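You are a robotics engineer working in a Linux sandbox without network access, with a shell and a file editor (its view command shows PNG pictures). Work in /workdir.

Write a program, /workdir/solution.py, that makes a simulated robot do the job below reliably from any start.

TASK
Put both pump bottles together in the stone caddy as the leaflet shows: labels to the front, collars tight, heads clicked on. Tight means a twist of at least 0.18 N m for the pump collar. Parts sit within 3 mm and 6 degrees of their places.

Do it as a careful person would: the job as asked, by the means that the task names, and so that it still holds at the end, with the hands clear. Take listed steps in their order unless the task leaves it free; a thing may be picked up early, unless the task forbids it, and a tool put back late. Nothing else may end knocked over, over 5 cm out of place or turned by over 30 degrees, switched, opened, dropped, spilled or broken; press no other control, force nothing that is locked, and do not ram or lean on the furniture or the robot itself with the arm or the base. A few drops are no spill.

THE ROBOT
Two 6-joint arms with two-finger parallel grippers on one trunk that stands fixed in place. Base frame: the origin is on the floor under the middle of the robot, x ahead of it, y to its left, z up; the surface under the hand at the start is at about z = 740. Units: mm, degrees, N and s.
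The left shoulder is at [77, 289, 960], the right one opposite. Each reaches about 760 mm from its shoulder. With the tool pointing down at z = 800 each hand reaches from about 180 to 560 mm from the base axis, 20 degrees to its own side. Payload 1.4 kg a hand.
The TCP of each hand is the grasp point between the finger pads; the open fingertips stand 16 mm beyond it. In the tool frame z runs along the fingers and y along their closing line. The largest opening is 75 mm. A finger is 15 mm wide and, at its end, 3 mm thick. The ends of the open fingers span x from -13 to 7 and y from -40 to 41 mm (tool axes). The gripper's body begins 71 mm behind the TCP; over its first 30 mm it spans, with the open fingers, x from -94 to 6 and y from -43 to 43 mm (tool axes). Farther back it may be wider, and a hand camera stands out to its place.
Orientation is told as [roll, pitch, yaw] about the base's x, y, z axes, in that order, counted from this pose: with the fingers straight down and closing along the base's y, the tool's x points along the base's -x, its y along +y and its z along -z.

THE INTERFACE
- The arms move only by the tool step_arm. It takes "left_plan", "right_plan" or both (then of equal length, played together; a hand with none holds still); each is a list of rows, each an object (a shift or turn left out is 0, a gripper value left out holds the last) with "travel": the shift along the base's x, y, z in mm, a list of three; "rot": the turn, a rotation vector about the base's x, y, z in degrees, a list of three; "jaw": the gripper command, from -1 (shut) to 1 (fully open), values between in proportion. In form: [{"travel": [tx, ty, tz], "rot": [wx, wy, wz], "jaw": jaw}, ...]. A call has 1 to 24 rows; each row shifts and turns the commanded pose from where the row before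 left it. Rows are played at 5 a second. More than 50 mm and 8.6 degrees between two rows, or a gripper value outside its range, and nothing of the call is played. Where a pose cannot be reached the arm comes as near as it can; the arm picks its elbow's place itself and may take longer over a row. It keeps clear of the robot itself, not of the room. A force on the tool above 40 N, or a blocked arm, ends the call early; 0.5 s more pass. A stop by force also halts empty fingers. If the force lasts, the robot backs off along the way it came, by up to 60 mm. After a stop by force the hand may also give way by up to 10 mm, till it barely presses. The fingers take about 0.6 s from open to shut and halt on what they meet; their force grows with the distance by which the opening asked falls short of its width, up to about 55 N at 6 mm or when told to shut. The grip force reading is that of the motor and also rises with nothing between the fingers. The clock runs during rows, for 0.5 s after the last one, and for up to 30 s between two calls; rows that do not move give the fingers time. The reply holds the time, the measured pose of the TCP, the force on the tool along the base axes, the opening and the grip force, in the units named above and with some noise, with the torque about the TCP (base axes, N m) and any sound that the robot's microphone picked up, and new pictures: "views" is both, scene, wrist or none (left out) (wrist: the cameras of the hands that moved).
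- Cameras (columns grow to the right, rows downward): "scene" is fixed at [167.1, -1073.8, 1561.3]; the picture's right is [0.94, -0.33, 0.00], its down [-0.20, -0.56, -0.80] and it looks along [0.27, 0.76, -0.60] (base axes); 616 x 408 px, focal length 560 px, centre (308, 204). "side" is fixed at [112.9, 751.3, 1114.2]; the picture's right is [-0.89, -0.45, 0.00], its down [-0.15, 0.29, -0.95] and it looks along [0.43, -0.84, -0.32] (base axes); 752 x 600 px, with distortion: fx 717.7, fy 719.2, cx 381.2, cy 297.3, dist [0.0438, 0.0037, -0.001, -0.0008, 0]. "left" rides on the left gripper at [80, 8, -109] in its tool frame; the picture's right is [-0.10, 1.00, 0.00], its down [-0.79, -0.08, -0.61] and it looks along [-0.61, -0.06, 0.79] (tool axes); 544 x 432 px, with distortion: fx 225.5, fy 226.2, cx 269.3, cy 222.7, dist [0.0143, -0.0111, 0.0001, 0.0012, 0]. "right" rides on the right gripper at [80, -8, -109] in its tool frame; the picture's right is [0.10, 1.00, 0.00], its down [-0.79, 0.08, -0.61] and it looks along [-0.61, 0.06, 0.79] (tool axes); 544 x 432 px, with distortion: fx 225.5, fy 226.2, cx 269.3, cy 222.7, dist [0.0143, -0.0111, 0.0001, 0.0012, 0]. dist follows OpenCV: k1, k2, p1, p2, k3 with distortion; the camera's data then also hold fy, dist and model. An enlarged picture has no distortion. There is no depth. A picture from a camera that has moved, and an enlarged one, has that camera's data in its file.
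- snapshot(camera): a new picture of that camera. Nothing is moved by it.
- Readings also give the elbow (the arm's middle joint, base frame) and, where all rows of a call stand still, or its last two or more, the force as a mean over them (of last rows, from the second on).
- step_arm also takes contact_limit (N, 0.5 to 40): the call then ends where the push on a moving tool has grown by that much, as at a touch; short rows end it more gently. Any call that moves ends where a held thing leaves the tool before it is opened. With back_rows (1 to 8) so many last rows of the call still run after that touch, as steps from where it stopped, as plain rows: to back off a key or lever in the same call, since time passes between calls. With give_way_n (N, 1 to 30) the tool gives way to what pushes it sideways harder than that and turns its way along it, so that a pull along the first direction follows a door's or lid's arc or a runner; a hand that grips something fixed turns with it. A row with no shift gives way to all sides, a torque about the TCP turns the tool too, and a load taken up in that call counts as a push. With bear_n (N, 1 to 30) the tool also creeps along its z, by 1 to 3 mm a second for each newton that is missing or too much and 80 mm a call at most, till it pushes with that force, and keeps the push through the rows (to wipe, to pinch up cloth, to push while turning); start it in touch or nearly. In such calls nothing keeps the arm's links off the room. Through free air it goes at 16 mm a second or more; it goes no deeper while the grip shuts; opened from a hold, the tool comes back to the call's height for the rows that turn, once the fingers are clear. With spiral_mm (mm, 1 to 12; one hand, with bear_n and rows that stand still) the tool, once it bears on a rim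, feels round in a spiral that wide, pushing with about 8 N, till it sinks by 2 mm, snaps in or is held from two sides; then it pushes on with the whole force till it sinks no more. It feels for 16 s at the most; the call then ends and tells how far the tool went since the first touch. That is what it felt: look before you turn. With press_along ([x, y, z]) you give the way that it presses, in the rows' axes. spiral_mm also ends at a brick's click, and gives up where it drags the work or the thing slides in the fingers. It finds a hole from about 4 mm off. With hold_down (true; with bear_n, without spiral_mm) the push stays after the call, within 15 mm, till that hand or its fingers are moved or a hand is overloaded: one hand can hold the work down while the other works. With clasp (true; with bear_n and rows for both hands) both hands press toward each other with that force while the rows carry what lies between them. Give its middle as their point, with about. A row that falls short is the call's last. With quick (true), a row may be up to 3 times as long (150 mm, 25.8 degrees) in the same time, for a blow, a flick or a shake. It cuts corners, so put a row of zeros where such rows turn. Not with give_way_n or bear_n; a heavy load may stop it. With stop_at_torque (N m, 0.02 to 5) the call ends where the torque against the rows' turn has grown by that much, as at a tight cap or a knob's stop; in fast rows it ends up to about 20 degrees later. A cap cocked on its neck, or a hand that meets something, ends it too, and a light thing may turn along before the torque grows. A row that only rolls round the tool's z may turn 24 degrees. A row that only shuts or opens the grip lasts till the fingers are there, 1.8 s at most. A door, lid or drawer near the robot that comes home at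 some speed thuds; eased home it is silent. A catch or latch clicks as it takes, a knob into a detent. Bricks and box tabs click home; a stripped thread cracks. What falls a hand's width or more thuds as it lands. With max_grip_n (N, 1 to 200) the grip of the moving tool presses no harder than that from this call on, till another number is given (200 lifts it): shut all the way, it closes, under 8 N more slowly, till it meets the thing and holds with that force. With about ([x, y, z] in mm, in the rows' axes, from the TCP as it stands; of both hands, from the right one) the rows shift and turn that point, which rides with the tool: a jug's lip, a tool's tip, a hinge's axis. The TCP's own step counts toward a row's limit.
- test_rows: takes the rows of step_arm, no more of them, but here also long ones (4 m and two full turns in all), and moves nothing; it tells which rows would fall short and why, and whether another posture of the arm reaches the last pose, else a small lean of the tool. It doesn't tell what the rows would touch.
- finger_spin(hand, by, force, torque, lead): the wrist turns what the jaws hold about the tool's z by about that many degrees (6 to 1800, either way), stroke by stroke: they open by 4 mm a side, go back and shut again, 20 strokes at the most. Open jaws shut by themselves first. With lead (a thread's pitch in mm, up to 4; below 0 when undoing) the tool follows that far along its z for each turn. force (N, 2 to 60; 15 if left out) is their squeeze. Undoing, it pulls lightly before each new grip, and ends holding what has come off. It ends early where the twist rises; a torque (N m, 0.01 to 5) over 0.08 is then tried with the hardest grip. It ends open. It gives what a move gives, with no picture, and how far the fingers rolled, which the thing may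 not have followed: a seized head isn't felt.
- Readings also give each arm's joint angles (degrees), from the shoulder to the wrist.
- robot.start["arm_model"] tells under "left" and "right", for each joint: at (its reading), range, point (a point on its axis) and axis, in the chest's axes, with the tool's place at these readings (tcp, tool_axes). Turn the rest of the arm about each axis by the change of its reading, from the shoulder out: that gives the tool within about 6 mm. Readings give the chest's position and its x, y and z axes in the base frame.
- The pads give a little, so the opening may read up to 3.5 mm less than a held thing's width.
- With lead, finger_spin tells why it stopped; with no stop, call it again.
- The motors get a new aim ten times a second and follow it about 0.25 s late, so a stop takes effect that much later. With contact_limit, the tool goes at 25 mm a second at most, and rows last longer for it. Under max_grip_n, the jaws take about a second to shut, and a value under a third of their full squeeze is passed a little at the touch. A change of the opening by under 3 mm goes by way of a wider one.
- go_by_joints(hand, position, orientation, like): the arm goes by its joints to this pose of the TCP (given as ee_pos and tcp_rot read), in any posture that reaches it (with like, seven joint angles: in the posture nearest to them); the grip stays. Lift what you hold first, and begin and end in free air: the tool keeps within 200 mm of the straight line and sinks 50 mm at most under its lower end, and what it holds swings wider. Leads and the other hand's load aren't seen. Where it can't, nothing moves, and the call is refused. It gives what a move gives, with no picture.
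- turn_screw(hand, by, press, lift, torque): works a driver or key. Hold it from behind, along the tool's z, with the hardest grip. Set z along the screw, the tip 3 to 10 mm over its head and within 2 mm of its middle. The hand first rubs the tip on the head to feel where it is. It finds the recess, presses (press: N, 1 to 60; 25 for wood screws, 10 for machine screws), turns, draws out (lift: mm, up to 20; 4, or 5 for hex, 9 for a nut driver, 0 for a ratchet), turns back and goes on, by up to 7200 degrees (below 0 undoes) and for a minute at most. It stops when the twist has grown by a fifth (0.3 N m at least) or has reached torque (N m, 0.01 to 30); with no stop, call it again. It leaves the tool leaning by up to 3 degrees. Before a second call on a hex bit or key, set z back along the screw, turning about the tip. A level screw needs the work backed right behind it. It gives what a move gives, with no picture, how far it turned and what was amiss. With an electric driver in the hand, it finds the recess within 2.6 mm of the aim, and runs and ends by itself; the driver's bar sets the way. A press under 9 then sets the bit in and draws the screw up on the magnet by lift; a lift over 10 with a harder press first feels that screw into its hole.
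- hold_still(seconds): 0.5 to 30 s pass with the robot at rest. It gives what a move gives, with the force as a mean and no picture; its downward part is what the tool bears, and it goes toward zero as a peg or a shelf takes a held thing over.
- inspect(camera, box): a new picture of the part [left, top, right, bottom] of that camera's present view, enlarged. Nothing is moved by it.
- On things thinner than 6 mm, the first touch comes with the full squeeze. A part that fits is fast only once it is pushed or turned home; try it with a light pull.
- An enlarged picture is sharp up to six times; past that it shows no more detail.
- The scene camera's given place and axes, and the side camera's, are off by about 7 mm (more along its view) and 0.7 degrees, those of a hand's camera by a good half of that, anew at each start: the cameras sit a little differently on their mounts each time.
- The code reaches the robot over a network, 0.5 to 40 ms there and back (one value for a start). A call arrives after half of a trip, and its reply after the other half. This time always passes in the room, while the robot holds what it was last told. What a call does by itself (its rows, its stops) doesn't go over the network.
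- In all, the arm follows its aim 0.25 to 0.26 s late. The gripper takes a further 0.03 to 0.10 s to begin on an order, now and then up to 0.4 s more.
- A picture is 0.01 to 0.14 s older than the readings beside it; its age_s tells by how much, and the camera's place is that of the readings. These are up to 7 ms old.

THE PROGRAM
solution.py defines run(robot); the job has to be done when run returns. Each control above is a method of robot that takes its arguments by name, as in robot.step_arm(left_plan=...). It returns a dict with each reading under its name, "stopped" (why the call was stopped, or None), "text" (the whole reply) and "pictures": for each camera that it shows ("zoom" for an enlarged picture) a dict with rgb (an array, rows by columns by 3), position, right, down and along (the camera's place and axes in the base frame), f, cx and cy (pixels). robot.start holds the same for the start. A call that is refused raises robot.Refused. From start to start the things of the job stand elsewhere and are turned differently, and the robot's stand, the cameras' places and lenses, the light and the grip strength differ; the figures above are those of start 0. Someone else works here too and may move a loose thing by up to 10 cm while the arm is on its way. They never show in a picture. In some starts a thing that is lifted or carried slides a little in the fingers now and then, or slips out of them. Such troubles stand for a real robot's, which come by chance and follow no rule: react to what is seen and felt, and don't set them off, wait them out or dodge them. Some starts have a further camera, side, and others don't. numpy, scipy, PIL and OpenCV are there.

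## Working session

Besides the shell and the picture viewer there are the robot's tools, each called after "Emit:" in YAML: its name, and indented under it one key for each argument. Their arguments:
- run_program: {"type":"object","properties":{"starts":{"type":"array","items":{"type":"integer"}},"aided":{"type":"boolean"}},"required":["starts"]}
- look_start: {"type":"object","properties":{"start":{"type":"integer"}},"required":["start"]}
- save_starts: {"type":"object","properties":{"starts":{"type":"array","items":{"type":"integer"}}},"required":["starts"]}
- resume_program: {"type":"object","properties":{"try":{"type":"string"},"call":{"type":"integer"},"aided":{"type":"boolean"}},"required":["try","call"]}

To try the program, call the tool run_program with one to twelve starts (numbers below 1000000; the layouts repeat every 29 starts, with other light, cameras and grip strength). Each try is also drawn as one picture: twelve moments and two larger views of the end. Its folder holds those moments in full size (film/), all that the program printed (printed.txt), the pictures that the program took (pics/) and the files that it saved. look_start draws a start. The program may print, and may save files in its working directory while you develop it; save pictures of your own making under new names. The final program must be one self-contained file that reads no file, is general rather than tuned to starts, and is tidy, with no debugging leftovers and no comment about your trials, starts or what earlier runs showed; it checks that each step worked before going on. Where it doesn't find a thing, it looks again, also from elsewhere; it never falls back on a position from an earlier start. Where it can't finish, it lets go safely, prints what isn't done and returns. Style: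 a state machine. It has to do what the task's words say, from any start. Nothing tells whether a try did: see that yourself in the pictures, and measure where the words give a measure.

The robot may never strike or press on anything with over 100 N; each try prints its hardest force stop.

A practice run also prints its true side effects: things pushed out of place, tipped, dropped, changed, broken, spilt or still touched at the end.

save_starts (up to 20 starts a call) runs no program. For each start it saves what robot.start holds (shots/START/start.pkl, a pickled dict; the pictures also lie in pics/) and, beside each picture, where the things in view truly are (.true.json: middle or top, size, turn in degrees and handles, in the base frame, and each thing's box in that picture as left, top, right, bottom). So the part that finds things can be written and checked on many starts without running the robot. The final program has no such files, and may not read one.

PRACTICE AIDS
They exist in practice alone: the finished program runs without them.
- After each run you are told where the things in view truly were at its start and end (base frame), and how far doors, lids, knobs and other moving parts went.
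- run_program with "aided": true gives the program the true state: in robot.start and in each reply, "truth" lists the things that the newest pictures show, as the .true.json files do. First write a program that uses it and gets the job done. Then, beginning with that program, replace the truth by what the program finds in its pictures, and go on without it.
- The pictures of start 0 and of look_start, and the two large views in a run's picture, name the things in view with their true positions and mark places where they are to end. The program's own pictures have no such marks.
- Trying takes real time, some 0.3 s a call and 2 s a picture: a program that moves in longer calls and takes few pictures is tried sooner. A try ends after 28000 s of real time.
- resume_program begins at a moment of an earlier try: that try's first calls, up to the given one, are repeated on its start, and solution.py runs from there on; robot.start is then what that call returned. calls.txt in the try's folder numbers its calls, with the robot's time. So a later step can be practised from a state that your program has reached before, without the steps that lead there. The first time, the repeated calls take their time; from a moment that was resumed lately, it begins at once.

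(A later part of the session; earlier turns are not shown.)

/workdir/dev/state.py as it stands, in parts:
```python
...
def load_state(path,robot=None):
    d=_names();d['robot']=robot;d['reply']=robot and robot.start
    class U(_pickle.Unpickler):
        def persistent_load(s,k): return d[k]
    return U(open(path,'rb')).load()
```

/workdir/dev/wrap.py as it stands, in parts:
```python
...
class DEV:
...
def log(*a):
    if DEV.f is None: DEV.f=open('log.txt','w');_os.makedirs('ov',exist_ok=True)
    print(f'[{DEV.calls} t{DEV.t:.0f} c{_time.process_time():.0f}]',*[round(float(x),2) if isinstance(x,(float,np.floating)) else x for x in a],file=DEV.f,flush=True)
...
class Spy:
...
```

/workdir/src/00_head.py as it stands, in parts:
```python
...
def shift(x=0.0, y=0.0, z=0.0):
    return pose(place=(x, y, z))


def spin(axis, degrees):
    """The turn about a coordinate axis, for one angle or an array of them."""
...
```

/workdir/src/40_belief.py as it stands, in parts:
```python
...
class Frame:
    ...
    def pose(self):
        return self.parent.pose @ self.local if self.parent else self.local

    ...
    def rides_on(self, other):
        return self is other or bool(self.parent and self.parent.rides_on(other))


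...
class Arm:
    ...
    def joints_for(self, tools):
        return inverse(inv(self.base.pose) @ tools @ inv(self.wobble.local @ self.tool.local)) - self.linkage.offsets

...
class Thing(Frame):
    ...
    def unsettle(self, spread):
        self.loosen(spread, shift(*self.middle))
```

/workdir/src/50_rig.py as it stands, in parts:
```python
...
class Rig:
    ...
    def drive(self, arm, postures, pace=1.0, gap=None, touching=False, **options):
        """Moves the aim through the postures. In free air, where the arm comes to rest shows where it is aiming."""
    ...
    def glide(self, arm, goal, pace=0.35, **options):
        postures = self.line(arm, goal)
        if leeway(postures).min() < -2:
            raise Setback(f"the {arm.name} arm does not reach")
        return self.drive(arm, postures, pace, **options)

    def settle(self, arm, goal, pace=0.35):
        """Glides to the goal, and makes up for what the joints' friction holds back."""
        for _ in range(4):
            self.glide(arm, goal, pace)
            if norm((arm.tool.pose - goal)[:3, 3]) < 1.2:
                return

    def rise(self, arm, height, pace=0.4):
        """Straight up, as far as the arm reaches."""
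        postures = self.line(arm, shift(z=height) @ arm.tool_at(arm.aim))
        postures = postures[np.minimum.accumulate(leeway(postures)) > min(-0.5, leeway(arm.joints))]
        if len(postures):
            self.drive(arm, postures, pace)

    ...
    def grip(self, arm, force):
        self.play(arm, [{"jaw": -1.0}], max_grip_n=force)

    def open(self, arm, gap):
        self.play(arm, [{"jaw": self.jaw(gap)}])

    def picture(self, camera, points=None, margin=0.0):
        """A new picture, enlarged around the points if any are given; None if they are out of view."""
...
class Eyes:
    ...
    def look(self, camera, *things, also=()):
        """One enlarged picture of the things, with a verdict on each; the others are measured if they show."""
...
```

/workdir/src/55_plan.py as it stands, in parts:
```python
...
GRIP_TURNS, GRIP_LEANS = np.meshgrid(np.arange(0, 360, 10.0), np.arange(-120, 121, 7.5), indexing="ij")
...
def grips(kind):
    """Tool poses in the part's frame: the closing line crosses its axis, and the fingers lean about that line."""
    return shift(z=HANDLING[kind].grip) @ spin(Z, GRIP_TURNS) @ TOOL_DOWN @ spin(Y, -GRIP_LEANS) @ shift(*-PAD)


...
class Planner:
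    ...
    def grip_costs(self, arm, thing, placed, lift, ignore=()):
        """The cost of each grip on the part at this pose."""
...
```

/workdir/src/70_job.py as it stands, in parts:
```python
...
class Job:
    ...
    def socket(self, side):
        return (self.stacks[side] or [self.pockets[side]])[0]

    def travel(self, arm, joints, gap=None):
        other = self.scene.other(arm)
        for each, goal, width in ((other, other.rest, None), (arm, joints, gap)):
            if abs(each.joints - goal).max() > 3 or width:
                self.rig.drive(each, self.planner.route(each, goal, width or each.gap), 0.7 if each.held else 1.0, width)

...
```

```bash
cd /workdir && cat src/50_rig.py src/55_plan.py
```

```text
# ---------------------------------------------------------------------------- moving and looking

ROW_TRAVEL, ROW_TURN, MAX_ROWS = 45.0, 8.2, 24


class Setback(Exception):
    """A step did not go as planned."""


class Rig:
    """Talks to the robot, and keeps the scene up to date with its replies."""

    def __init__(self, robot, scene):
        self.robot, self.scene, self.reply = robot, scene, robot.start

    def play(self, arm, rows, **options):
        """Plays the rows; returns why they were stopped, or None."""
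        for first in range(0, len(rows), MAX_ROWS):
            self.reply = self.robot.step_arm(**{arm.name + "_plan": rows[first:first + MAX_ROWS]}, **options)
            for each in self.scene.arms:
                each.follow(each.reading(self.reply))
                each.gap = self.reply[each.name + "_finger_gap"]
            if self.reply["stopped"]:
                break
        return self.reply["stopped"]

    @staticmethod
    def rows(postures, pace):
        """Rows along straight lines in joint space, starting and ending gently."""
        postures = np.array(postures)
        knots = np.arange(len(postures))

        def steps(at):
            tools = forward(np.stack([np.interp(at, knots, joint) for joint in postures.T], 1))
            return np.diff(tools[:, :3, 3], axis=0), rotvec(tools[1:] @ inv(tools[:-1]))

        fine = np.linspace(0, knots[-1], 20 * knots[-1] + 1)
        travel, turn = steps(fine)
        time = np.r_[0, np.maximum(norm(travel, axis=1) / ROW_TRAVEL, norm(turn, axis=1) / ROW_TURN).cumsum()] / pace
        shares = np.ones(1) if time[-1] < 0.5 else np.r_[0.5, np.ones(math.ceil(time[-1]) - 1), 0.5]
        travel, turn = steps(np.interp(np.r_[0, shares.cumsum()] / shares.sum() * time[-1], time, fine))
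        return [{"travel": a.tolist(), "rot": b.tolist()} for a, b in zip(travel, turn)]

    def drive(self, arm, postures, pace=1.0, gap=None, touching=False, **options):
        """Moves the aim through the postures. In free air, where the arm comes to rest shows where it is aiming."""
        rows = self.rows([arm.aim, *postures], pace)
        if gap is not None:
            rows[0]["jaw"] = self.jaw(gap)
        stopped = self.play(arm, rows, **options)
        arm.aim = postures[-1] + (1 if stopped else 0 if touching else 0.4) * (arm.joints - postures[-1])
        if stopped and not touching:
            raise Setback(f"the {arm.name} arm was stopped")
        return stopped

    @staticmethod
    def line(arm, goal):
        """Postures that take the tool straight to the goal."""
        start = arm.tool_at(arm.aim)
        step = unscrew(inv(start) @ goal)
        parts = np.linspace(0, 1, 2 + int(norm(step) / 12))[1:]
        return arm.joints_for(np.array([start @ screw(part * step) for part in parts]))

    def glide(self, arm, goal, pace=0.35, **options):
        postures = self.line(arm, goal)
        if leeway(postures).min() < -2:
            raise Setback(f"the {arm.name} arm does not reach")
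        return self.drive(arm, postures, pace, **options)

    def settle(self, arm, goal, pace=0.35):
        """Glides to the goal, and makes up for what the joints' friction holds back."""
        for _ in range(4):
            self.glide(arm, goal, pace)
            if norm((arm.tool.pose - goal)[:3, 3]) < 1.2:
                return

    def rise(self, arm, height, pace=0.4):
        """Straight up, as far as the arm reaches."""
        postures = self.line(arm, shift(z=height) @ arm.tool_at(arm.aim))
        postures = postures[np.minimum.accumulate(leeway(postures)) > min(-0.5, leeway(arm.joints))]
        if len(postures):
            self.drive(arm, postures, pace)

    @staticmethod
    def jaw(gap):
        return float(np.clip(2 * gap / FULL_GAP - 1, -1, 1))

    def grip(self, arm, force):
        self.play(arm, [{"jaw": -1.0}], max_grip_n=force)

    def open(self, arm, gap):
        self.play(arm, [{"jaw": self.jaw(gap)}])

    def picture(self, camera, points=None, margin=0.0):
        """A new picture, enlarged around the points if any are given; None if they are out of view."""
        if points is None:
            data = self.robot.snapshot(camera=camera.name)["pictures"][camera.name]
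        else:
            local = apply(inv(camera.pose), points)
            if local[:, 2].min() < 30:
                return None
            pixels = camera.f * local[:, :2] / local[:, 2:] + camera.centre
            low, high = np.maximum(pixels.min(0), 0), np.minimum(pixels.max(0), camera.size)
            if (high <= low).any():
                return None
            wanted = high - low + 2 * margin * camera.f / local[:, 2].mean()
            size = camera.size * np.clip((wanted / camera.size).max(), 1 / 6, 1)
            corner = np.clip((low + high - size) / 2, 0, camera.size - size)
            frame = np.round(np.r_[corner, corner + size]).astype(int).tolist()
            data = self.robot.inspect(camera=camera.name, box=frame)["pictures"]["zoom"]
        for arm in self.scene.arms:
            if camera is arm.camera:
                arm.follow(camera_pose(data) @ inv(arm.mount))
        return Picture(camera, data)


class Eyes:
    """Measures where things are whose place is roughly known."""

    def __init__(self, rig, scene):
        self.rig, self.scene, self.belief = rig, scene, scene.belief

    def fit(self, picture, frame, shape, hidden):
        placed = self.belief.between(picture.camera, frame)[0]
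        middle = apply(placed, shape.middle)
        along_view = carried(inv(pose(swing(UP, middle), middle)) @ placed)
        across, deep = 0.1 + 0.0002 * norm(middle), 0.006 * norm(middle)
        floor = along_view @ variances((across, across, deep, 0.5, 0.5, 0.2)) @ along_view.T
        fit = Fit(picture, shape, placed, self.belief.spread(picture.camera, frame) + floor, hidden)
        fit.absorb = lambda: self.belief.absorb(picture.camera, frame, fit.step, fit.information, floor)
        return fit

    def find_fingers(self, arm, picture):
        """Learns how the camera sits on its hand from the outline of the fingers."""
        shape = Shape(finger_pieces(-1, arm.gap) + finger_pieces(1, arm.gap), DARK)
        mount = arm.camera.local
        fit = self.fit(picture, arm.tool, shape, lambda points: GRIPPER_SHAPE.hides(mount[:3, 3], apply(mount, points)))
        if fit.match > 0.55:
            fit.absorb()
        return fit.match > 0.55

    def trial(self, picture, thing):
        return self.fit(picture, thing, thing.shape, self.scene.occlusion(picture.camera, thing))

    def sight(self, picture, thing):
        """True if the thing is seen about where it should be, False if it is not, None if it is hidden."""
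        fit = self.trial(picture, thing)
        if fit.share < 0.2 or fit.information is None:
            return None
        if fit.match < 0.6 or fit.surprise > 30:
            return False
        fit.absorb()
        return True

    def doubt(self, origin, thing):
        """The greatest standard deviation of the thing's middle, seen from another frame."""
        carry = carried(shift(*thing.shape.middle))[:3]
        return math.sqrt(np.linalg.eigvalsh(carry @ self.belief.spread(origin, thing) @ carry.T)[-1])

    def in_view(self, camera, thing):
        """The points of the thing's outline that the camera should see, and their share of the whole."""
        placed = inv(camera.pose) @ thing.pose
        points, _, outer = thing.shape.contour(inv(placed)[:3, 3], 80)
        local = apply(placed, points[outer])
        pixels = camera.f * local[:, :2] / np.maximum(local[:, 2:], 1) + camera.centre
        seen = (local[:, 2] > 30) & (pixels > 0).all(1) & (pixels < camera.size).all(1)
        seen[seen] = ~self.scene.occlusion(camera, thing)(local[seen])
        return apply(camera.pose, local[seen]), seen.sum() / max(len(seen), 1)

    def look(self, camera, *things, also=()):
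        """One enlarged picture of the things, with a verdict on each; the others are measured if they show."""
        views = [self.in_view(camera, thing) for thing in things]
        shown = [(thing, points) for thing, (points, share) in zip(things, views) if share > 0.15]
        picture = shown and self.rig.picture(camera, np.vstack([points for _, points in shown]),
                                             5 + 3 * max(self.doubt(camera, thing) for thing, _ in shown))
        if not picture:
            return [None] * len(things)
        for thing in also:
            self.sight(picture, thing)
        return [self.sight(picture, thing) for thing in things]


# ---------------------------------------------------------------------------- planning

# How a part is handled: the height and the width at which it is gripped, the squeeze, the widest turn of the
# closing line away from its x axis, and whether its front matters. Then heights of its foot above that of its
# bottle: when it is clear of what it goes into, when it is let go, and in the end.
Handling = namedtuple("Handling", "grip width force skew facing clear release seat")
HANDLING = {
    "amber": Handling(103.5, 34, 45, 90, True, 24, 0, 0),
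    "green": Handling(103.5, 34, 45, 90, True, 24, 0, 0),
    "barrel": Handling(96, 32.4, 50, 90, False, 108, 25, 14),
    "spring": Handling(22, 16.8, 10, 90, False, 120, 109, 82),
    "piston": Handling(35, 11.2, 15, 90, False, 120, 109, 108),
    "collar": Handling(13, 41.4, 20, 90, False, 156, 101, 101.5),
    "head": Handling(18, 34, 30, 30, True, 154, 140, 135),
}
GRIP_TURNS, GRIP_LEANS = np.meshgrid(np.arange(0, 360, 10.0), np.arange(-120, 121, 7.5), indexing="ij")
POOR_VIEW = ((GRIP_LEANS - 20) / 50) ** 2 + 4 * np.exp(-((GRIP_LEANS + 33) / 18) ** 2)
FINGER_ROOM = 14.0
HOVER = 40.0
TRAVEL_ROOM = 28.0
JOINT_LEVERS = np.array([8.0, 8, 6, 4, 3, 2])

Move = namedtuple("Move", "cost arm thing grip goal final")


def grips(kind):
    """Tool poses in the part's frame: the closing line crosses its axis, and the fingers lean about that line."""
    return shift(z=HANDLING[kind].grip) @ spin(Z, GRIP_TURNS) @ TOOL_DOWN @ spin(Y, -GRIP_LEANS) @ shift(*-PAD)


def shortfall(value, comfortable, least):
    """A cost that rises from nothing at a comfortable value to one at the least that will do."""
    return np.where(value < least, np.inf, (np.maximum(comfortable - value, 0) / (comfortable - least)) ** 2)


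class Planner:
    def __init__(self, scene):
        self.scene, self.random = scene, np.random.default_rng(0)

    def strain(self, arm, tools, lifts, gap, obstacles):
        """How near the arm comes to its limits and to obstacles at each tool pose and straight above it."""
        joints = arm.joints_for(np.array([shift(z=lift) @ tools for lift in lifts]))
        cost = 4 * shortfall(leeway(joints).min(0), 20, 2)
        able = np.isfinite(cost)
        if able.any():
            room = self.scene.distances(arm.balls(joints[:, able], gap), obstacles).min(0)
            cost[able] += shortfall(room[:, :TIP_BALLS].min(1), 5, 0.5) + 4 * shortfall(room[:, TIP_BALLS:].min(1), 14, 1)
        return cost

    def grip_costs(self, arm, thing, placed, lift, ignore=()):
        """The cost of each grip on the part at this pose."""
        handling = HANDLING[thing.kind]
        tools = placed @ grips(thing.kind)
        obstacles = self.scene.obstacles((thing, *ignore)) + [(placed, thing.blocks)]
        cost = np.full(GRIP_TURNS.shape, np.inf)
        fit = (abs(wrap(2 * GRIP_TURNS)) <= 2 * handling.skew) & (tools[..., Z, Z] < 0.3)
        cost[fit] = self.strain(arm, tools[fit], (0, lift / 2, lift), handling.width + FINGER_ROOM, obstacles)
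        return cost + 6 * tools[..., Z, Y] ** 2

    def fitting_costs(self, arm, thing, socket):
        """The cost of each grip for putting the part in, and the turn about the bottle's axis that goes with it."""
        handling = HANDLING[thing.kind]
        lift = handling.clear - handling.release + 15
        cost = self.grip_costs(arm, thing, socket @ shift(z=handling.release), lift) + POOR_VIEW
        if handling.facing:
            return cost + (wrap(2 * GRIP_TURNS) / 80) ** 2 * (handling.skew < 90), 0 * GRIP_TURNS
        return np.broadcast_to(cost.min(0), cost.shape), GRIP_TURNS[cost.argmin(0), 0] - GRIP_TURNS

    def free_spots(self, thing):
        """A few places on the table where the part can be put down for a better grip."""
        spots = np.array([(x, y, TABLE + 100, 0) for x in range(320, 561, 20) for y in range(-440, 441, 20)], float)
        obstacles = self.scene.obstacles([thing])
        room = np.min([block_distance(apply(inv(placed), spots[:, :3] - 85 * UP), block)
                       for placed, blocks in obstacles for block in blocks], axis=0)
        cramped = 200 * shortfall(room - thing.shape.radius, 60, 10)
        wishes = [(380, -300), (380, 300), (330, 0), (460, -380), (460, 380)]
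        return [spots[np.argmin(cramped + norm(spots[:, :2] - wish, axis=1)), :2] for wish in wishes]

    def moves(self, thing, socket, detours):
        """Ways to take the part to its place; with detours, ways to put it down where it can be gripped anew."""
        start, all_grips = thing.pose, grips(thing.kind)
        picks = {arm: self.grip_costs(arm, thing, start, HOVER) for arm in self.scene.arms}
        fittings = {arm: self.fitting_costs(arm, thing, socket) for arm in self.scene.arms}
        moves = []
        for arm, (cost, turns) in fittings.items():
            best = np.unravel_index(np.argmin(picks[arm] + cost), cost.shape)
            moves.append(Move((picks[arm] + cost)[best], arm, thing, all_grips[best], socket @ spin(Z, turns[best]), True))
        for spot, turn in itertools.product(self.free_spots(thing) if detours else (), range(0, 360, 30)):
            rest = shift(*spot) @ spin(Z, turn) @ shift(*-thing.middle[:2]) @ start
            costs = {arm: self.grip_costs(arm, thing, rest, HOVER) for arm in self.scene.arms}
            onward = min((costs[arm] + fittings[arm][0]).min() for arm in costs)
            for arm, cost in costs.items():
                best = np.unravel_index(np.argmin(picks[arm] + cost), cost.shape)
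                moves.append(Move((picks[arm] + cost)[best] + onward + 2, arm, thing, all_grips[best], rest, False))
        return [move for move in moves if np.isfinite(move.cost)]

    def route(self, arm, goal, gap):
        """Postures that lead to the goal clear of everything, by a road map whose edges are tested when needed."""
        cargo, other = arm.held, self.scene.other(arm)
        obstacles = self.scene.obstacles([cargo])
        neighbour = other.balls(other.joints, other.gap)
        neighbour = neighbour[neighbour[:, 3] > 11]
        ends = np.array([arm.joints, goal])

        def tilts(joints):
            return angle((arm.tool_at(joints) @ cargo.local)[..., :3, Z], UP)

        def room(joints):
            balls = arm.balls(joints, gap, cargo)
            big = balls[:, balls[0, :, 3] > 11][:, ::2, None]
            apart = (norm(big[..., :3] - neighbour[:, :3], axis=-1) - big[..., 3] - neighbour[:, 3]).min((1, 2))
            free = np.minimum(self.scene.distances(balls, obstacles).min(1), apart - 20)
            return np.where(tilts(joints) > tilts(ends).max() + 25, -99, free) if cargo and cargo.kind in BOTTLES else free

        def is_free(joints):
            away = norm((joints[:, None] - ends) * JOINT_LEVERS, axis=2)
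            return room(joints) >= np.minimum(TRAVEL_ROOM, (end_room - 1 + 0.15 * away).min(1))

        end_room = room(ends)
        along = np.linspace(*ends, 5)
        tools = arm.tool_at(along)
        if cargo:
            upright = (tools @ cargo.local)[:, :3, Z]
            for tool, axis, wanted in zip(tools, upright, np.linspace(upright[0], upright[-1], 5)):
                tool[:3, :3] = swing(axis, wanted) @ tool[:3, :3]
        raised = arm.joints_for(np.array([shift(z=lift) @ tools for lift in (30, 70, 120, 180)])).reshape(-1, 6)
        scattered = self.random.normal(np.repeat(along, 16, 0) - (0, 15, 0, 0, 0, 0), (10, 15, 20, 20, 20, 20))
        nodes = np.vstack([raised, scattered, arm.rest])
        nodes = nodes[leeway(nodes) > 1]
        nodes = np.vstack([ends, nodes[is_free(nodes)]])
        lengths = norm((nodes[:, None] - nodes) * JOINT_LEVERS, axis=2) + 60
        tested = set()
        for _ in range(400):
            following = dijkstra(lengths, indices=1, return_predecessors=True)[1]
            if following[0] < 0:
                break
            path = [0]
            while path[-1] != 1:
                path.append(following[path[-1]])
            for a, b in zip(path, path[1:]):
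                if (a, b) not in tested and not is_free(np.linspace(nodes[a], nodes[b], int(lengths[a, b] / 18))).all():
                    lengths[a, b] = lengths[b, a] = np.inf
                    break
                tested.add((a, b))
            else:
                return nodes[path[1:]]
        raise Setback(f"the {arm.name} arm has no free way")
```

```bash
cd /workdir && cat src/70_job.py dev/wrap.py dev/state.py dev/aid.py dev/trace.py dev/build.py; cat dev/L dev/ov.sh dev/sub.py
```

```text
# ---------------------------------------------------------------------------- the job

POCKET_FLOOR = 8.0


class Job:
    """The state machine. Each state is a method that returns the next one."""

    def __init__(self, robot):
        self.scene = Scene(robot.start)
        self.belief = self.scene.belief
        self.rig = Rig(robot, self.scene)
        self.eyes = Eyes(self.rig, self.scene)
        self.planner = Planner(self.scene)
        self.pockets = {side: Frame(self.belief, self.scene.caddy, shift(x=POCKET_X[side], z=POCKET_FLOOR), np.zeros(6))
                        for side in BOTTLES}
        self.stacks = {side: [] for side in BOTTLES}
        self.side = self.move = None

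    def run(self):
        state = self.survey
        while state:
            state = state()

    def socket(self, side):
        return (self.stacks[side] or [self.pockets[side]])[0]

    def travel(self, arm, joints, gap=None):
        other = self.scene.other(arm)
        for each, goal, width in ((other, other.rest, None), (arm, joints, gap)):
            if abs(each.joints - goal).max() > 3 or width:
                self.rig.drive(each, self.planner.route(each, goal, width or each.gap), 0.7 if each.held else 1.0, width)

    def choose(self):
        level = min(len(stack) for stack in self.stacks.values())
        if level > len(PUMP_PARTS) - 1:
            return None
        for detours in (False, True):
            options = [(move, side) for side, stack in self.stacks.items() if len(stack) == level
                       for thing in self.scene.of_kind(((side,) + PUMP_PARTS)[level]) if thing.parent is None
                       for move in self.planner.moves(thing, self.socket(side).pose, detours)]
            if options:
                self.move, self.side = min(options, key=lambda option: option[0].cost)
                if detours or self.move.cost < 6:
                    return self.approach
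        raise Setback("no way")

    def approach(self):
        arm, thing, grip = self.move.arm, self.move.thing, self.move.grip
        handling = HANDLING[thing.kind]
        self.travel(arm, arm.joints_for(shift(z=HOVER) @ thing.pose @ grip), handling.width + FINGER_ROOM)
        if not self.eyes.look(arm.camera, thing)[0]:
            raise Setback("not there")
        self.rig.glide(arm, shift(z=HOVER - 10) @ thing.pose @ grip)
        self.rig.glide(arm, thing.pose @ grip)
        self.eyes.look(arm.camera, thing)
        self.rig.settle(arm, thing.pose @ grip)
        return self.grasp

    def grasp(self):
        arm, thing = self.move.arm, self.move.thing
        handling = HANDLING[thing.kind]
        self.rig.grip(arm, handling.force)
        if not -4.5 < arm.gap - handling.width < 2:
            raise Setback("no grip")
        arm.held = thing
        thing.attach(arm.tool)
        thing.loosen((0.7, 1.5, 0.7, 2, 3, 2), arm.tool.pose @ shift(*PAD))
        self.rig.rise(arm, HOVER)
        self.eyes.look(arm.camera, thing)
        return self.insert if self.move.final else self.set_down

    def release(self, arm, parent, spread):
        thing = arm.held
        self.rig.open(arm, HANDLING[thing.kind].width + FINGER_ROOM - 3)
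        thing.attach(parent)
        thing.unsettle(spread)
        arm.held = None

    def set_down(self):
        arm, thing, goal = self.move.arm, self.move.thing, self.move.goal
        self.travel(arm, arm.joints_for(shift(z=HOVER) @ goal @ inv(thing.local)))
        self.rig.glide(arm, shift(z=5) @ goal @ inv(thing.local))
        self.eyes.look(arm.camera, thing)
        self.rig.glide(arm, shift(z=-0.5) @ goal @ inv(thing.local), 0.1)
        self.release(arm, None, np.zeros(6))
        thing.put(None, goal, (3, 3, 0.2, 0.2, 0.2, 4))
        self.rig.rise(arm, HOVER)
        self.eyes.look(arm.camera, thing)
        return self.choose

    def insert(self):
        arm, thing = self.move.arm, self.move.thing
        handling, socket, stack = HANDLING[thing.kind], self.socket(self.side), self.stacks[self.side]
        host = {"spring": stack[1:2], "piston": stack[1:2], "collar": stack[3:4], "head": stack[3:4],
                "barrel": stack[:1]}.get(thing.kind, [self.scene.caddy])[0]
        turn = spin(Z, heading((inv(socket.pose) @ self.move.goal)[:3, X]) * (not handling.facing))

        def at(height):
            offset = np.zeros(3) if thing.kind in BOTTLES else apply(inv(socket.pose) @ host.pose, [0, 0, host.blocks[-1].top])
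            return socket.pose @ shift(*offset[:2], height) @ turn @ inv(thing.local)

        self.travel(arm, arm.joints_for(at(handling.clear + 18)))
        self.eyes.look(arm.camera, host, thing, also=stack[:1])
        self.rig.glide(arm, at(handling.clear + 7))
        if thing.kind == "barrel":
            self.rig.glide(arm, at(55))
        for camera in [arm.camera] + self.scene.fixed_cameras:
            self.eyes.look(camera, host, thing)
        self.rig.settle(arm, at(55 if thing.kind == "barrel" else handling.clear + 3))
        self.rig.glide(arm, at(handling.release), 0.06, touching=True)
        self.eyes.look(arm.camera, host, thing)
        self.release(arm, socket, np.zeros(6))
        thing.put(socket, shift(z=handling.seat) @ turn, (0.7, 0.7, 3, 1, 1, 2))
        self.rig.rise(arm, HOVER)
        for camera in [arm.camera] + self.scene.fixed_cameras:
            self.eyes.look(camera, host, thing)
        stack.append(thing)
        return self.choose


def run(robot):
    Job(robot).run()
import os as _os, time as _time, pickle as _pickle
np.set_printoptions(precision=1,suppress=True,linewidth=220)
class DEV:
    f=None;n=0;calls=0;truth={};t=0;pics=True;raw=False
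def log(*a):
    if DEV.f is None: DEV.f=open('log.txt','w');_os.makedirs('ov',exist_ok=True)
    print(f'[{DEV.calls} t{DEV.t:.0f} c{_time.process_time():.0f}]',*[round(float(x),2) if isinstance(x,(float,np.floating)) else x for x in a],file=DEV.f,flush=True)
KIND={'stone caddy':'caddy','hand wash bottle':'amber','dish soap bottle':'green','pump barrel':'barrel','pump spring':'spring','pump piston':'piston','pump collar':'collar','pump head':'head','pump stand':'stand'}
class Spy:
    def __init__(s,robot): s._r=robot;s.start=robot.start;s.Refused=robot.Refused;DEV.truth=robot.start.get('truth') or []
    def __getattr__(s,name):
        def call(**kw):
            r=getattr(s._r,name)(**kw);DEV.calls+=1;DEV.t=r.get('time',DEV.t);DEV.last=r
            if r.get('pictures'): DEV.truth=r.get('truth') or []
            if name=='step_arm':
                h='left' if 'left_plan' in kw else 'right';rows=kw[h+'_plan']
                extra=[l for l in r['text'].splitlines() if not l.startswith(('left_','right_','time','chest'))]
                log('   ',h,len(rows),'rows',np.sum([x.get('travel',[0,0,0]) for x in rows],0),{k:v for k,v in kw.items() if 'plan' not in k} or '','->',np.array(r[h+'_ee_pos']),'F',np.array(r[h+'_contact_force']),'T',r[h+'_ft_torque'],'gap',r[h+'_finger_gap'],r[h+'_grasp_force'],'STOP '+str(r['stopped']) if r['stopped'] else '',' | '.join(extra)[:400])
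            return r
        return call
def true_of(thing):
    c=[t for t in DEV.truth if KIND.get(t['name'])==thing.kind]
    return min(c,key=lambda t:norm(t['centre']-thing.middle)) if c else None
def centre_of(thing):
    p=apply(thing.pose,thing.shape.points);return thing.middle
def tell(thing):
    t=true_of(thing);T=thing.pose
    return f"{thing.kind} at {thing.middle} tilt {angle(T[:3,2],UP):.1f} yaw {heading(T[:3,0]):.1f}"+(f" TRUE d={thing.middle-t['centre']} tilt {t.get('tilt')} yaw {t['yaw']}" if t else '')
def overlay(picture,fit,label,coil=False):
    im=(fit.picture.smooth.clip(0,255).astype(np.uint8) if coil else picture.rgb)[...,::-1].copy()
    t=fit.trace;found=getattr(fit,'found',None)
    if found is None or len(found)!=len(t.pixels): found=np.zeros(len(t.pixels),bool)
    for x,o,f in zip(t.pixels,t.outer,found): cv2.circle(im,tuple(int(v) for v in np.round(x)),1,((0,255,0) if o else (255,255,0)) if f else ((0,0,255) if o else (255,0,255)),-1)
    cv2.putText(im,label,(3,18),0,.6,(0,255,255),2);return im
_fit=Eyes.fit
def _devfit(self,picture,frame,shape,hidden):
    fit=_fit(self,picture,frame,shape,hidden);DEV.n+=1;kind=getattr(frame,'kind','fingers')
    label=f'{DEV.n} {picture.camera.name} {kind} m{fit.match:.2f} s{fit.share:.2f} x{fit.surprise:.0f}'
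    if DEV.pics: log('  fit',label,'step',fit.step,f'scale {fit.scale:.1f}');cv2.imwrite(f'ov/{DEV.n:03d}.jpg',overlay(picture,fit,label,shape.coiled and 'COIL' in _os.environ),[1,88])
    ab=fit.absorb
    def absorb():
        ab()
        if kind!='fingers': log('      ',tell(frame))
    fit.absorb=absorb
    return fit
Eyes.fit=_devfit
def _names():
    g=globals();d={k:v for k,v in g.items() if isinstance(v,type) and v.__module__==Belief.__module__}
    d.update({'shape:'+k:v for k,v in SHAPES.items()});return d
def dump_state(obj,path):
    ids={id(v):k for k,v in _names().items()}
    class P(_pickle.Pickler):
        def persistent_id(s,o):
            if isinstance(o,Spy): return 'robot'
            if isinstance(o,dict) and 'pictures' in o: return 'reply'
            return ids.get(id(o))
    P(open(path,'wb')).dump(obj)
def load_state(path,robot=None):
    d=_names();d['robot']=robot;d['reply']=robot and robot.start
    class U(_pickle.Unpickler):
        def persistent_load(s,k): return d[k]
    return U(open(path,'rb')).load()
def lying_barrel(middle,turn):
    T=spin(Z,turn)@spin(X,84)
    low=apply(T,SHAPES['barrel'].points)[:,2].min();m=apply(T,SHAPES['barrel'].middle)
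    return shift(middle[0]-m[0],middle[1]-m[1],TABLE-low)@T
def _survey(self):
    sc,ey,rig=self.scene,self.eyes,self.rig;st=rig.robot.start
    for a in sc.arms: ey.find_fingers(a,Picture(a.camera,st['pictures'][a.name]))
    tr={(t['name'],tuple(t['centre'])):t for t in st['truth']}
    for a in sc.arms:
        rig.drive(a,[a.rest])
    for c in sc.fixed_cameras:
        rig.picture(c);tr.update({(t['name'],tuple(t['centre'])):t for t in DEV.truth})
    for t in tr.values():
        k=KIND.get(t['name'])
        if k:
            if any(x.known and norm(x.middle-t['centre'])<15 for x in sc.of_kind(k)): continue
            th=[x for x in sc.of_kind(k) if not x.known][0];T=shift(*t['centre'][:2],740)@spin(Z,t['yaw'])
            if k=='head': T=T@shift(y=10.5)
            if k=='barrel': T=lying_barrel(t['centre'],t['yaw'])
            th.put(None,T,(2,2,.2,.2,.2,0 if k in PUMP_PARTS[:4] else 2));th.known=True
    sc.barriers.append((shift(sc.things[1].middle[0]+295,-100,873)@spin(Z,-90)@spin(X,-36),[Block(300,8,0,-165,165)]))
    for c in sc.fixed_cameras:
        for th in sc.things[:4]: ey.look(c,th)
    for a in sc.arms:
        b=heading(sc.caddy.middle-SHOULDER[a.name]);self.travel(a,np.array([b,15,90,70,0,0]));ey.look(a.camera,sc.caddy)
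    return self.choose
Job.survey=_survey
def _traced(name):
    f=getattr(Job,name)
    def g(self,*a):
        log('==',name);_os.makedirs('st',exist_ok=True);dump_state(self,f'st/{DEV.calls}_{name}.pkl')
        r=f(self,*a)
        if name=='choose' and r and self.move:
            m=self.move;log('MOVE',m.thing.kind,self.side,m.arm.name,'cost',m.cost,'final',m.final,'lean',angle(m.grip[:3,2],-UP)*np.sign(-m.grip[2,0]),'pick',m.arm.joints_for(m.thing.pose@m.grip),'put',m.arm.joints_for(m.goal@m.grip))
        if name=='insert': t=self.move.thing;log('SEAT',t.kind,unscrew(t.local),'tilt',angle(t.local[:3,2],UP))
        return r
    g.__name__=name;setattr(Job,name,g)
for _n in 'survey choose approach grasp set_down insert'.split(): _traced(_n)
def run(robot):
    import traceback
    job=Job(Spy(robot))
    try: job.run()
    except Exception: log(traceback.format_exc());print(traceback.format_exc()[-200:])
#!/usr/bin/env python3
"""build.py [extra dev files...]  -> solution.py (no args: the clean final program)"""
import glob,sys
s=''.join(open(f).read() for f in sorted(glob.glob('/workdir/src/*.py'))).rstrip('\n')+'\n'
for f in sys.argv[1:]: s+='\n\n'+(open(f).read() if f.endswith('.py') else f)+'\n'
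compile(s,'solution.py','exec');open('/workdir/solution.py','w').write(s);print(len(s.splitlines()),'lines')
#!/bin/bash
# L run_start [regex] : compact log
sed -E 's/(left|right) joints allow a turn about the tool.s z of: \[[^]]*\]//; s/ +/ /g' /workdir/runs/$1/log.txt | grep -E "${2:-.}" | cut -c1-${W:-210}
#!/bin/bash
# ov.sh dir cols width n1 n2 ...
d=$1;c=$2;w=$3;shift 3;f=();for n in "$@"; do f+=($(printf "$d/ov/%03d.jpg" $((10#$n)))); done
python /workdir/dev/mont.py /workdir/tmp/a.png $c $w "${f[@]}"
def sub(f,*pairs):
    f='/workdir/'+f;s=open(f).read()
    for a,b in zip(pairs[::2],pairs[1::2]):
        assert s.count(a)==1,(f,s.count(a),a[:70]);s=s.replace(a,b)
    open(f,'w').write(s)
def between(f,a,b,new):
    """replace from marker a up to (not including) marker b"""
    f='/workdir/'+f;s=open(f).read();assert s.count(a)==1,(f,s.count(a),a);i=s.index(a);j=s.index(b,i+len(a)) if b else len(s)
    open(f,'w').write(s[:i]+new+s[j:])
```

```bash
cd /workdir; ls runs runs/013_start9 runs/013_start9/st exp; dev/L 013_start9 | tail -75
```

```text
exp:
base0.py
e1.py
e2.py
e3.py
e4.py

runs:
001_start0
003_start0
004_start0
004_start10
004_start5
004_start9
005_start0
006_start0
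007_start0
008_start0
008_start5
008_start9
009_start0
010_start0
011_start0
012_start9
013_start9

runs/013_start9:
calls.txt
film
film.png
log.txt
ov
pics
printed.txt
solution.py
st

runs/013_start9/st:
0_survey.pkl
101_insert.pkl
118_approach.pkl
118_choose.pkl
124_grasp.pkl
127_insert.pkl
141_approach.pkl
141_choose.pkl
147_grasp.pkl
150_insert.pkl
166_approach.pkl
166_choose.pkl
172_grasp.pkl
175_insert.pkl
17_approach.pkl
17_choose.pkl
189_approach.pkl
189_choose.pkl
197_grasp.pkl
200_insert.pkl
215_approach.pkl
215_choose.pkl
221_grasp.pkl
224_insert.pkl
238_approach.pkl
238_choose.pkl
244_grasp.pkl
247_insert.pkl
24_grasp.pkl
264_choose.pkl
27_insert.pkl
41_approach.pkl
41_choose.pkl
50_grasp.pkl
53_insert.pkl
68_approach.pkl
68_choose.pkl
74_grasp.pkl
77_insert.pkl
92_approach.pkl
92_choose.pkl
98_grasp.pkl
[233 t209 c12] piston at [ 510.5 -188.3 881. ] tilt 0.3 yaw 5.5 TRUE d=[ 0.5 -0.3 1. ] tilt 0 yaw 7.0
[233 t209 c12] fit 184 right collar m0.94 s0.33 x0 step [-0.1 -0.1 0.2 0.1 -0. -0. ] scale 5.6
[233 t209 c12] collar at [ 509.8 -188.3 866.1] tilt 0.3 yaw -34.0 TRUE d=[-0.2 -0.3 1.1] tilt 0 yaw -34.0
[234 t210 c12] right 1 rows [0 0 0] -> [ 507.7 -187.4 871.7] F [-0.2 0.2 0.5] T [0.03, 0.02, 0.0] gap 52.3 0.0 
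[235 t212 c12] right 4 rows [-0.1 -0.2 40. ] -> [ 507.3 -187.2 910. ] F [-0.9 0.6 -2.2] T [-0.02, -0.06, 0.02] gap 52.3 0.1 
[236 t212 c12] fit 185 right piston m1.00 s0.43 x0 step [-0.1 0.2 -0.3 -0.1 0. -0.1] scale 5.6
[236 t212 c12] piston at [ 510.5 -188.3 881. ] tilt 0.3 yaw 5.5 TRUE d=[ 1.5 -0.3 1. ] tilt 0 yaw 7.0
[236 t212 c12] fit 186 right collar m0.91 s0.49 x0 step [ 0.1 -0. 0.1 0.1 0.2 0.1] scale 5.3
[236 t212 c12] collar at [ 510.9 -187.9 865.6] tilt 0.5 yaw -34.0 TRUE d=[0.9 0.1 1.6] tilt 0 yaw -34.0
[237 t212 c12] fit 187 scene piston m0.99 s0.17 x5 step [-1. -0.8 -0.5 -0. -0.2 0.1] scale 2.9
[237 t212 c12] fit 188 scene collar m1.00 s0.69 x5 step [-2.6 3.5 2.3 -0.1 -0.2 0.2] scale 2.8
[237 t212 c12] collar at [ 510.3 -188. 865.7] tilt 0.4 yaw -33.8 TRUE d=[0.3 0. 1.7] tilt 0 yaw -34.0
[238 t212 c12] fit 189 side piston m0.99 s0.43 x3 step [ 1.8 2.1 -0.7 -0.1 -0. -0.3] scale 4.0
[238 t212 c12] piston at [ 510.5 -188.1 880.9] tilt 0.3 yaw 5.3 TRUE d=[ 1.5 -0.1 0.9] tilt 0 yaw 7.0
[238 t212 c12] fit 190 side collar m0.98 s0.91 x1 step [-0.8 -2. 0.3 -0.1 0.1 0.1] scale 3.9
[238 t212 c12] collar at [ 510.2 -187.8 865.7] tilt 0.5 yaw -33.7 TRUE d=[0.2 0.2 1.7] tilt 0 yaw -34.0
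[238 t212 c12] SEAT collar [ 0.1 -0.6 101.6 -0.1 0.1 60.3] tilt 0.11
[238 t212 c12] == choose
[238 t212 c12] MOVE collar amber right cost 2.83 final True lean 22.5 pick [ 45.9 64.3 56.1 36.9 -10.5 -20.4] put [26.1 51.1 80.1 26.3 6.2 20.6]
[238 t212 c12] == approach
[239 t215 c12] right 12 rows [ -72.5 295.4 -106. ] -> [433.9 108.2 805.7] F [-4.4 -4.9 0.6] T [-0.04, 0.03, -0.03] gap 55.4 0.1 
[240 t215 c12] fit 191 right collar m0.92 s1.00 x1 step [ 1.2 -1. 0.8 -0.1 0.1 0. ] scale 6.0
[240 t215 c12] collar at [440.1 104.1 754.7] tilt 0.0 yaw -50.0 TRUE d=[ 0.1 -0.9 -0.3] tilt 0 yaw -50.0
[241 t216 c12] right 2 rows [ 0.6 -1. -10. ] -> [435.1 106.7 796.3] F [-0.9 -1. 1.8] T [-0.04, 0.04, 0.01] gap 55.4 0.1 
[242 t217 c12] right 3 rows [ -0.1 0.7 -30.5] -> [434.6 108.5 766.7] F [-1.4 -0.9 2.1] T [-0.03, 0.07, 0.02] gap 55.4 0.0 
[243 t217 c12] fit 192 right collar m0.91 s0.95 x5 step [-0.7 -0.5 0.8 -0. -0.1 0. ] scale 7.1
[243 t217 c12] collar at [439.7 104.1 754.7] tilt 0.0 yaw -50.0 TRUE d=[-0.3 -0.9 -0.3] tilt 0 yaw -50.0
[244 t218 c12] right 1 rows [-0.7 -0.1 0.1] -> [434.7 108.4 765.3] F [ 4.7 5. -0.2] T [0.04, -0.01, -0.02] gap 55.4 0.0 
[244 t218 c12] == grasp
[245 t220 c12] right 1 rows [0 0 0] {'max_grip_n': 20} -> [435.1 108.5 765.5] F [-1.5 -1.2 -0.5] T [0.02, 0.0, -0.04] gap 41.4 15.8 
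[246 t221 c12] right 4 rows [ 0.2 -0.7 40. ] -> [434.9 107. 804. ] F [ 4.9 4.7 -0.5] T [0.0, -0.01, 0.02] gap 41.4 15.9 
[247 t221 c12] fit 193 right collar m1.00 s0.52 x1 step [ 0.9 -0.1 -0.4 -0. 0.5 0.1] scale 6.8
[247 t221 c12] collar at [439.5 103. 793.5] tilt 0.5 yaw -50.1 TRUE d=[ 1.5 -1. 0.5] tilt 0 yaw -51.0
[247 t221 c12] == insert
[248 t225 c12] right 15 rows [ 80.5 -188.9 140.6] -> [513.9 -80.7 944.3] F [-3.8 -2.5 -0.8] T [0.01, -0.04, 0.01] gap 41.4 16.4 
[249 t225 c12] fit 194 right amber m0.00 s0.00 x0 step [0. 0. 0. 0. 0. 0.] scale 3.8
[249 t225 c12] fit 195 right piston m1.00 s0.33 x2 step [-0.2 -1.3 -0.3 -0. -0. -0.2] scale 4.7
[249 t225 c12] piston at [517.4 -83.7 881. ] tilt 0.4 yaw 166.2 TRUE d=[0.4 0.3 1. ] tilt 0 yaw 166.0
[249 t225 c12] fit 196 right collar m0.97 s0.71 x0 step [ 0.2 -0.2 0.1 -0. -0.2 0. ] scale 5.7
[249 t225 c12] collar at [515.8 -84. 937.7] tilt 0.5 yaw -113.7 TRUE d=[-1.2 -0. 1.7] tilt 1 yaw -114.0
[250 t226 c12] right 2 rows [ 0.9 0.6 -10.9] -> [515. -81.1 934.3] F [-2.2 -0.3 -0.5] T [-0.01, 0.02, -0.02] gap 41.4 15.4 
[251 t226 c12] fit 197 right piston m0.94 s0.23 x6 step [-0.6 0.8 -0.1 0.1 0. -0. ] scale 5.2
[251 t226 c12] piston at [517.4 -83.7 881. ] tilt 0.5 yaw 166.1 TRUE d=[0.4 0.3 1. ] tilt 0 yaw 166.0
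[251 t226 c12] fit 198 right collar m0.96 s0.71 x0 step [ 0.1 -0.1 0.1 -0.1 -0.1 -0. ] scale 6.1
[251 t226 c12] collar at [516.8 -83.6 927.6] tilt 0.5 yaw -114.2 TRUE d=[-0.2 0.4 1.6] tilt 1 yaw -115.0
[252 t226 c13] fit 199 scene piston m0.95 s0.39 x0 step [ 0.1 -0.2 0.1 0. -0. 0. ] scale 3.1
[252 t226 c13] piston at [517.3 -83.8 881. ] tilt 0.5 yaw 166.2 TRUE d=[0.3 0.2 1. ] tilt 0 yaw 166.0
[252 t226 c13] fit 200 scene collar m1.00 s0.09 x0 step [-0.1 0.3 -0.2 0. -0. 0. ] scale 3.2
[253 t226 c13] fit 201 side piston m0.99 s0.59 x0 step [-2.4 -4.2 -1.1 -0. -0. 0.3] scale 3.7
[253 t226 c13] piston at [517.3 -83.7 881. ] tilt 0.5 yaw 166.5 TRUE d=[0.3 0.3 1. ] tilt 0 yaw 166.0
[253 t226 c13] fit 202 side collar m1.00 s0.34 x1 step [-0.8 0.6 -0.7 -0.3 -0.1 0. ] scale 3.7
[253 t226 c13] collar at [517.2 -83.6 927.1] tilt 0.7 yaw -114.2 TRUE d=[0.2 0.4 1.1] tilt 1 yaw -115.0
[254 t227 c13] right 1 rows [ 0.1 -0.6 -3.6] -> [515.3 -81.2 929. ] F [5.4 2.8 0.8] T [-0.05, 0.08, 0.02] gap 41.4 16.2 
[255 t228 c13] right 1 rows [ 0.1 -0.1 0.6] -> [515.6 -81.6 929.2] F [ 0.4 0.2 -1.5] T [0.0, -0.01, 0.02] gap 41.4 16.5 
[256 t229 c13] right 1 rows [-0.1 0.1 0.5] -> [516.6 -81.3 931.3] F [4.4 2.3 1.1] T [0.02, -0.01, -0.01] gap 41.4 16.3 
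[257 t229 c13] right 1 rows [-0.5 -0. -0.3] -> [515.1 -81.8 931.7] F [4.7 3.3 0.9] T [0.0, 0.04, -0.02] gap 41.4 15.9 
[258 t235 c13] right 23 rows [ -0.2 0.7 -58.5] -> [516. -82.7 879.4] F [ 1.4 0.4 10.1] T [0.09, 0.06, 0.02] gap 40.8 16.5 
[259 t235 c13] fit 203 right piston m0.55 s0.35 x10 step [-0.5 1.7 -0.9 -0.3 -0. 0.1] scale 6.0
[259 t235 c13] fit 204 right collar m0.94 s0.60 x3 step [-0. 0.1 0.2 -0.2 -0. 0. ] scale 5.8
[259 t235 c13] collar at [517.9 -85.8 872.2] tilt 0.4 yaw -113.9 TRUE d=[-1.1 -0.8 -0.8] tilt 2 yaw -115.0
[260 t236 c13] right 1 rows [0 0 0] -> [515.9 -82.9 879.9] F [1.2 0.2 0.6] T [0.01, 0.05, 0.0] gap 51.9 0.1 
[261 t237 c13] right 4 rows [ 0. -0.4 40. ] -> [514.2 -83.2 911.7] F [-0.6 0.5 -1.6] T [0.03, -0.02, -0.01] gap 51.9 0.1 
[262 t237 c13] fit 205 right piston m1.00 s0.43 x0 step [-0.2 -0. -0.5 -0. -0. 0.1] scale 5.0
[262 t237 c13] piston at [517.3 -83.8 881. ] tilt 0.5 yaw 166.5 TRUE d=[0.3 0.2 1. ] tilt 0 yaw 165.0
[262 t237 c13] fit 206 right collar m0.92 s0.67 x1 step [ 0.3 -0.8 1.5 -0.1 0.4 0.1] scale 4.7
[262 t237 c13] collar at [516.9 -83.9 866.2] tilt 0.3 yaw -113.8 TRUE d=[-0.1 0.1 2.2] tilt 0 yaw -115.0
[263 t237 c13] fit 207 scene piston m1.00 s0.05 x1 step [ 0.3 0.5 -0.2 0. 0. -0. ] scale 3.1
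[263 t237 c13] fit 208 scene collar m0.93 s0.29 x0 step [ 1.5 0.4 -1.3 0.1 0. 0.1] scale 3.1
[263 t237 c13] collar at [517. -83.8 866. ] tilt 0.3 yaw -113.8 TRUE d=[0. 0.2 2. ] tilt 0 yaw -115.0
[264 t237 c13] fit 209 side piston m0.99 s0.42 x1 step [-2.4 -4.3 -1.2 0. -0. 0.3] scale 3.7
[264 t237 c13] piston at [517.3 -83.8 880.9] tilt 0.5 yaw 166.8 TRUE d=[0.3 0.2 0.9] tilt 0 yaw 165.0
[264 t237 c13] fit 210 side collar m1.00 s0.90 x1 step [ 1.4 -0.2 -0.2 -0.1 -0.3 -0.2] scale 3.7
[264 t237 c13] collar at [517.1 -83.9 865.7] tilt 0.2 yaw -113.9 TRUE d=[0.1 0.1 1.7] tilt 0 yaw -115.0
[264 t237 c13] SEAT collar [ -0.1 -0.1 102.1 0. 0.1 -20. ] tilt 0.13
[264 t237 c13] == choose
```

View /workdir/start0/pics/000_scene.png

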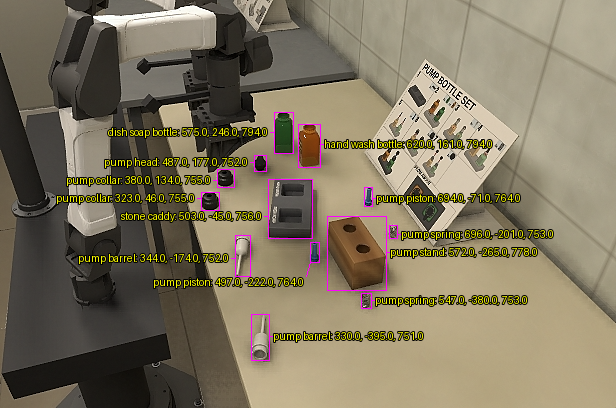

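```bash
cd /workdir && cat > exp/e5.py <<'EOF'
def strokes(job,thing,socket,height):
    best=[]
    for arm in job.scene.arms:
        cost=job.planner.grip_costs(arm,thing,socket.pose@shift(z=height),10,ignore=[t for t in job.scene.things if t.rides_on(socket) and t is not socket])
        for j in range(cost.shape[1]):
            for i in range(36):
                n=0;worst=0
                while n<36 and cost[(i-n)%36,j]<3.5: n+=1
                if n>2: best.append((n-1,arm.name,GRIP_LEANS[0,j],i,j))
    best.sort(reverse=True)
    seen=set()
    for b in best:
        if b[1:3] not in seen: seen.add(b[1:3]);log(b)
    return best[0]
def run(robot):
    import traceback
    job=load_state('/workdir/runs/013_start9/st/264_choose.pkl',Spy(robot));rig=job.rig
    try:
        side='green';thing=job.stacks[side][4];socket=job.socket(side)
        n,name,lean,i,j=strokes(job,thing,socket,101)
        arm=[a for a in job.scene.arms if a.name==name][0];G=grips('collar')[i,j]
        h=101.0;done=False
        job.travel(arm,arm.joints_for(socket.pose@shift(z=h+40)@G),55)
        for k in range(6):
            rig.glide(arm,socket.pose@shift(z=h)@G)
            thing.unsettle((1,1,3,1,1,0));job.eyes.look(arm.camera,thing);h=thing.local[2,3];log('H',h)
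            rig.settle(arm,socket.pose@shift(z=h)@G)
            rig.grip(arm,30)
            for a in range(0,n*10,30):
                st=rig.drive(arm,arm.joints_for(socket.pose@shift(z=h-1)@spin(Z,-np.linspace(a,min(a+30,n*10),4)[1:])@G),0.8,touching=True,stop_at_torque=0.4)
                log('turn',a+30,[t for t in DEV.last.get('truth',[]) if 'collar' in t['name']])
                if st: done=True;break
            rig.picture(job.scene.fixed_cameras[1]);log([(t['name'],t['centre'],t['yaw'],t.get('tilt')) for t in DEV.truth if t['centre'][2]>780 and abs(t['centre'][1]+188)<20 or 'caddy' in t['name']])
            rig.open(arm,55)
            if done: break
            rig.drive(arm,arm.joints_for(socket.pose@shift(z=h)@spin(Z,-np.linspace(n*10,0,n+1)[1:])@G),1)
        rig.rise(arm,40)
        thing.unsettle((1,1,3,1,1,0));job.eyes.look(arm.camera,thing);log('H',thing.local[2,3])
    except Exception: log(traceback.format_exc())
EOF
python dev/build.py dev/wrap.py dev/state.py dev/aid.py dev/trace.py exp/e5.py
```

```text
1454 lines
```

Emit:
resume_program:
  try: "013_start9"
  call: 264
  aided: true

```text
start 9: the program ran to its end; ended at 374 s after 96 calls; force stops 0; side effects: none; picture: runs/014_start9/film.png
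truly, at the start (base frame, mm): stone caddy middle [514.0, -137.0, 756.0], turned -94.0 degrees; hand wash bottle middle [650.0, 68.0, 794.0], turned -49.0 degrees; pump barrel middle [505.0, -426.0, 752.0], turned -121.0 degrees; pump spring middle [363.0, -125.0, 753.0], turned 5.0 degrees; pump piston middle [628.0, -188.0, 764.0], turned -141.0 degrees; dish soap bottle middle [555.0, 156.0, 794.0], turned -70.0 degrees; pump barrel middle [369.0, -391.0, 751.0], turned 18.0 degrees; pump spring middle [599.0, -109.0, 753.0], turned -177.0 degrees; pump piston middle [412.0, -158.0, 764.0], turned -42.0 degrees; pump collar middle [401.0, 7.0, 755.0], turned -54.0 degrees; pump head middle [474.0, 189.0, 752.0], turned -157.0 degrees; pump collar middle [440.0, 105.0, 755.0], turned -50.0 degrees; pump head middle [579.0, 287.0, 752.0], turned -84.0 degrees; pump stand middle [622.0, -365.0, 778.0], turned -90.0 degrees
truly, at the end (base frame, mm): stone caddy middle [514.0, -137.0, 756.0], turned -94.0 degrees; hand wash bottle middle [517.0, -84.0, 802.0], turned -94.0 degrees; pump spring middle [511.0, -187.0, 843.0], turned -25.0 degrees; pump piston middle [517.0, -84.0, 880.0], turned 165.0 degrees; dish soap bottle middle [511.0, -188.0, 802.0], turned -94.0 degrees; pump spring middle [516.0, -84.0, 843.0], turned 124.0 degrees; pump piston middle [511.0, -188.0, 880.0], turned 7.0 degrees; pump collar middle [511.0, -188.0, 858.0], turned -49.0 degrees; pump head middle [474.0, 189.0, 752.0], turned -157.0 degrees; pump collar middle [517.0, -84.0, 864.0], turned -115.0 degrees; pump head middle [579.0, 287.0, 752.0], turned -84.0 degrees; pump stand middle [622.0, -365.0, 778.0], turned -90.0 degrees; leaflet middle [830.0, -130.0, 873.0], turned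 -95.0 degrees
```

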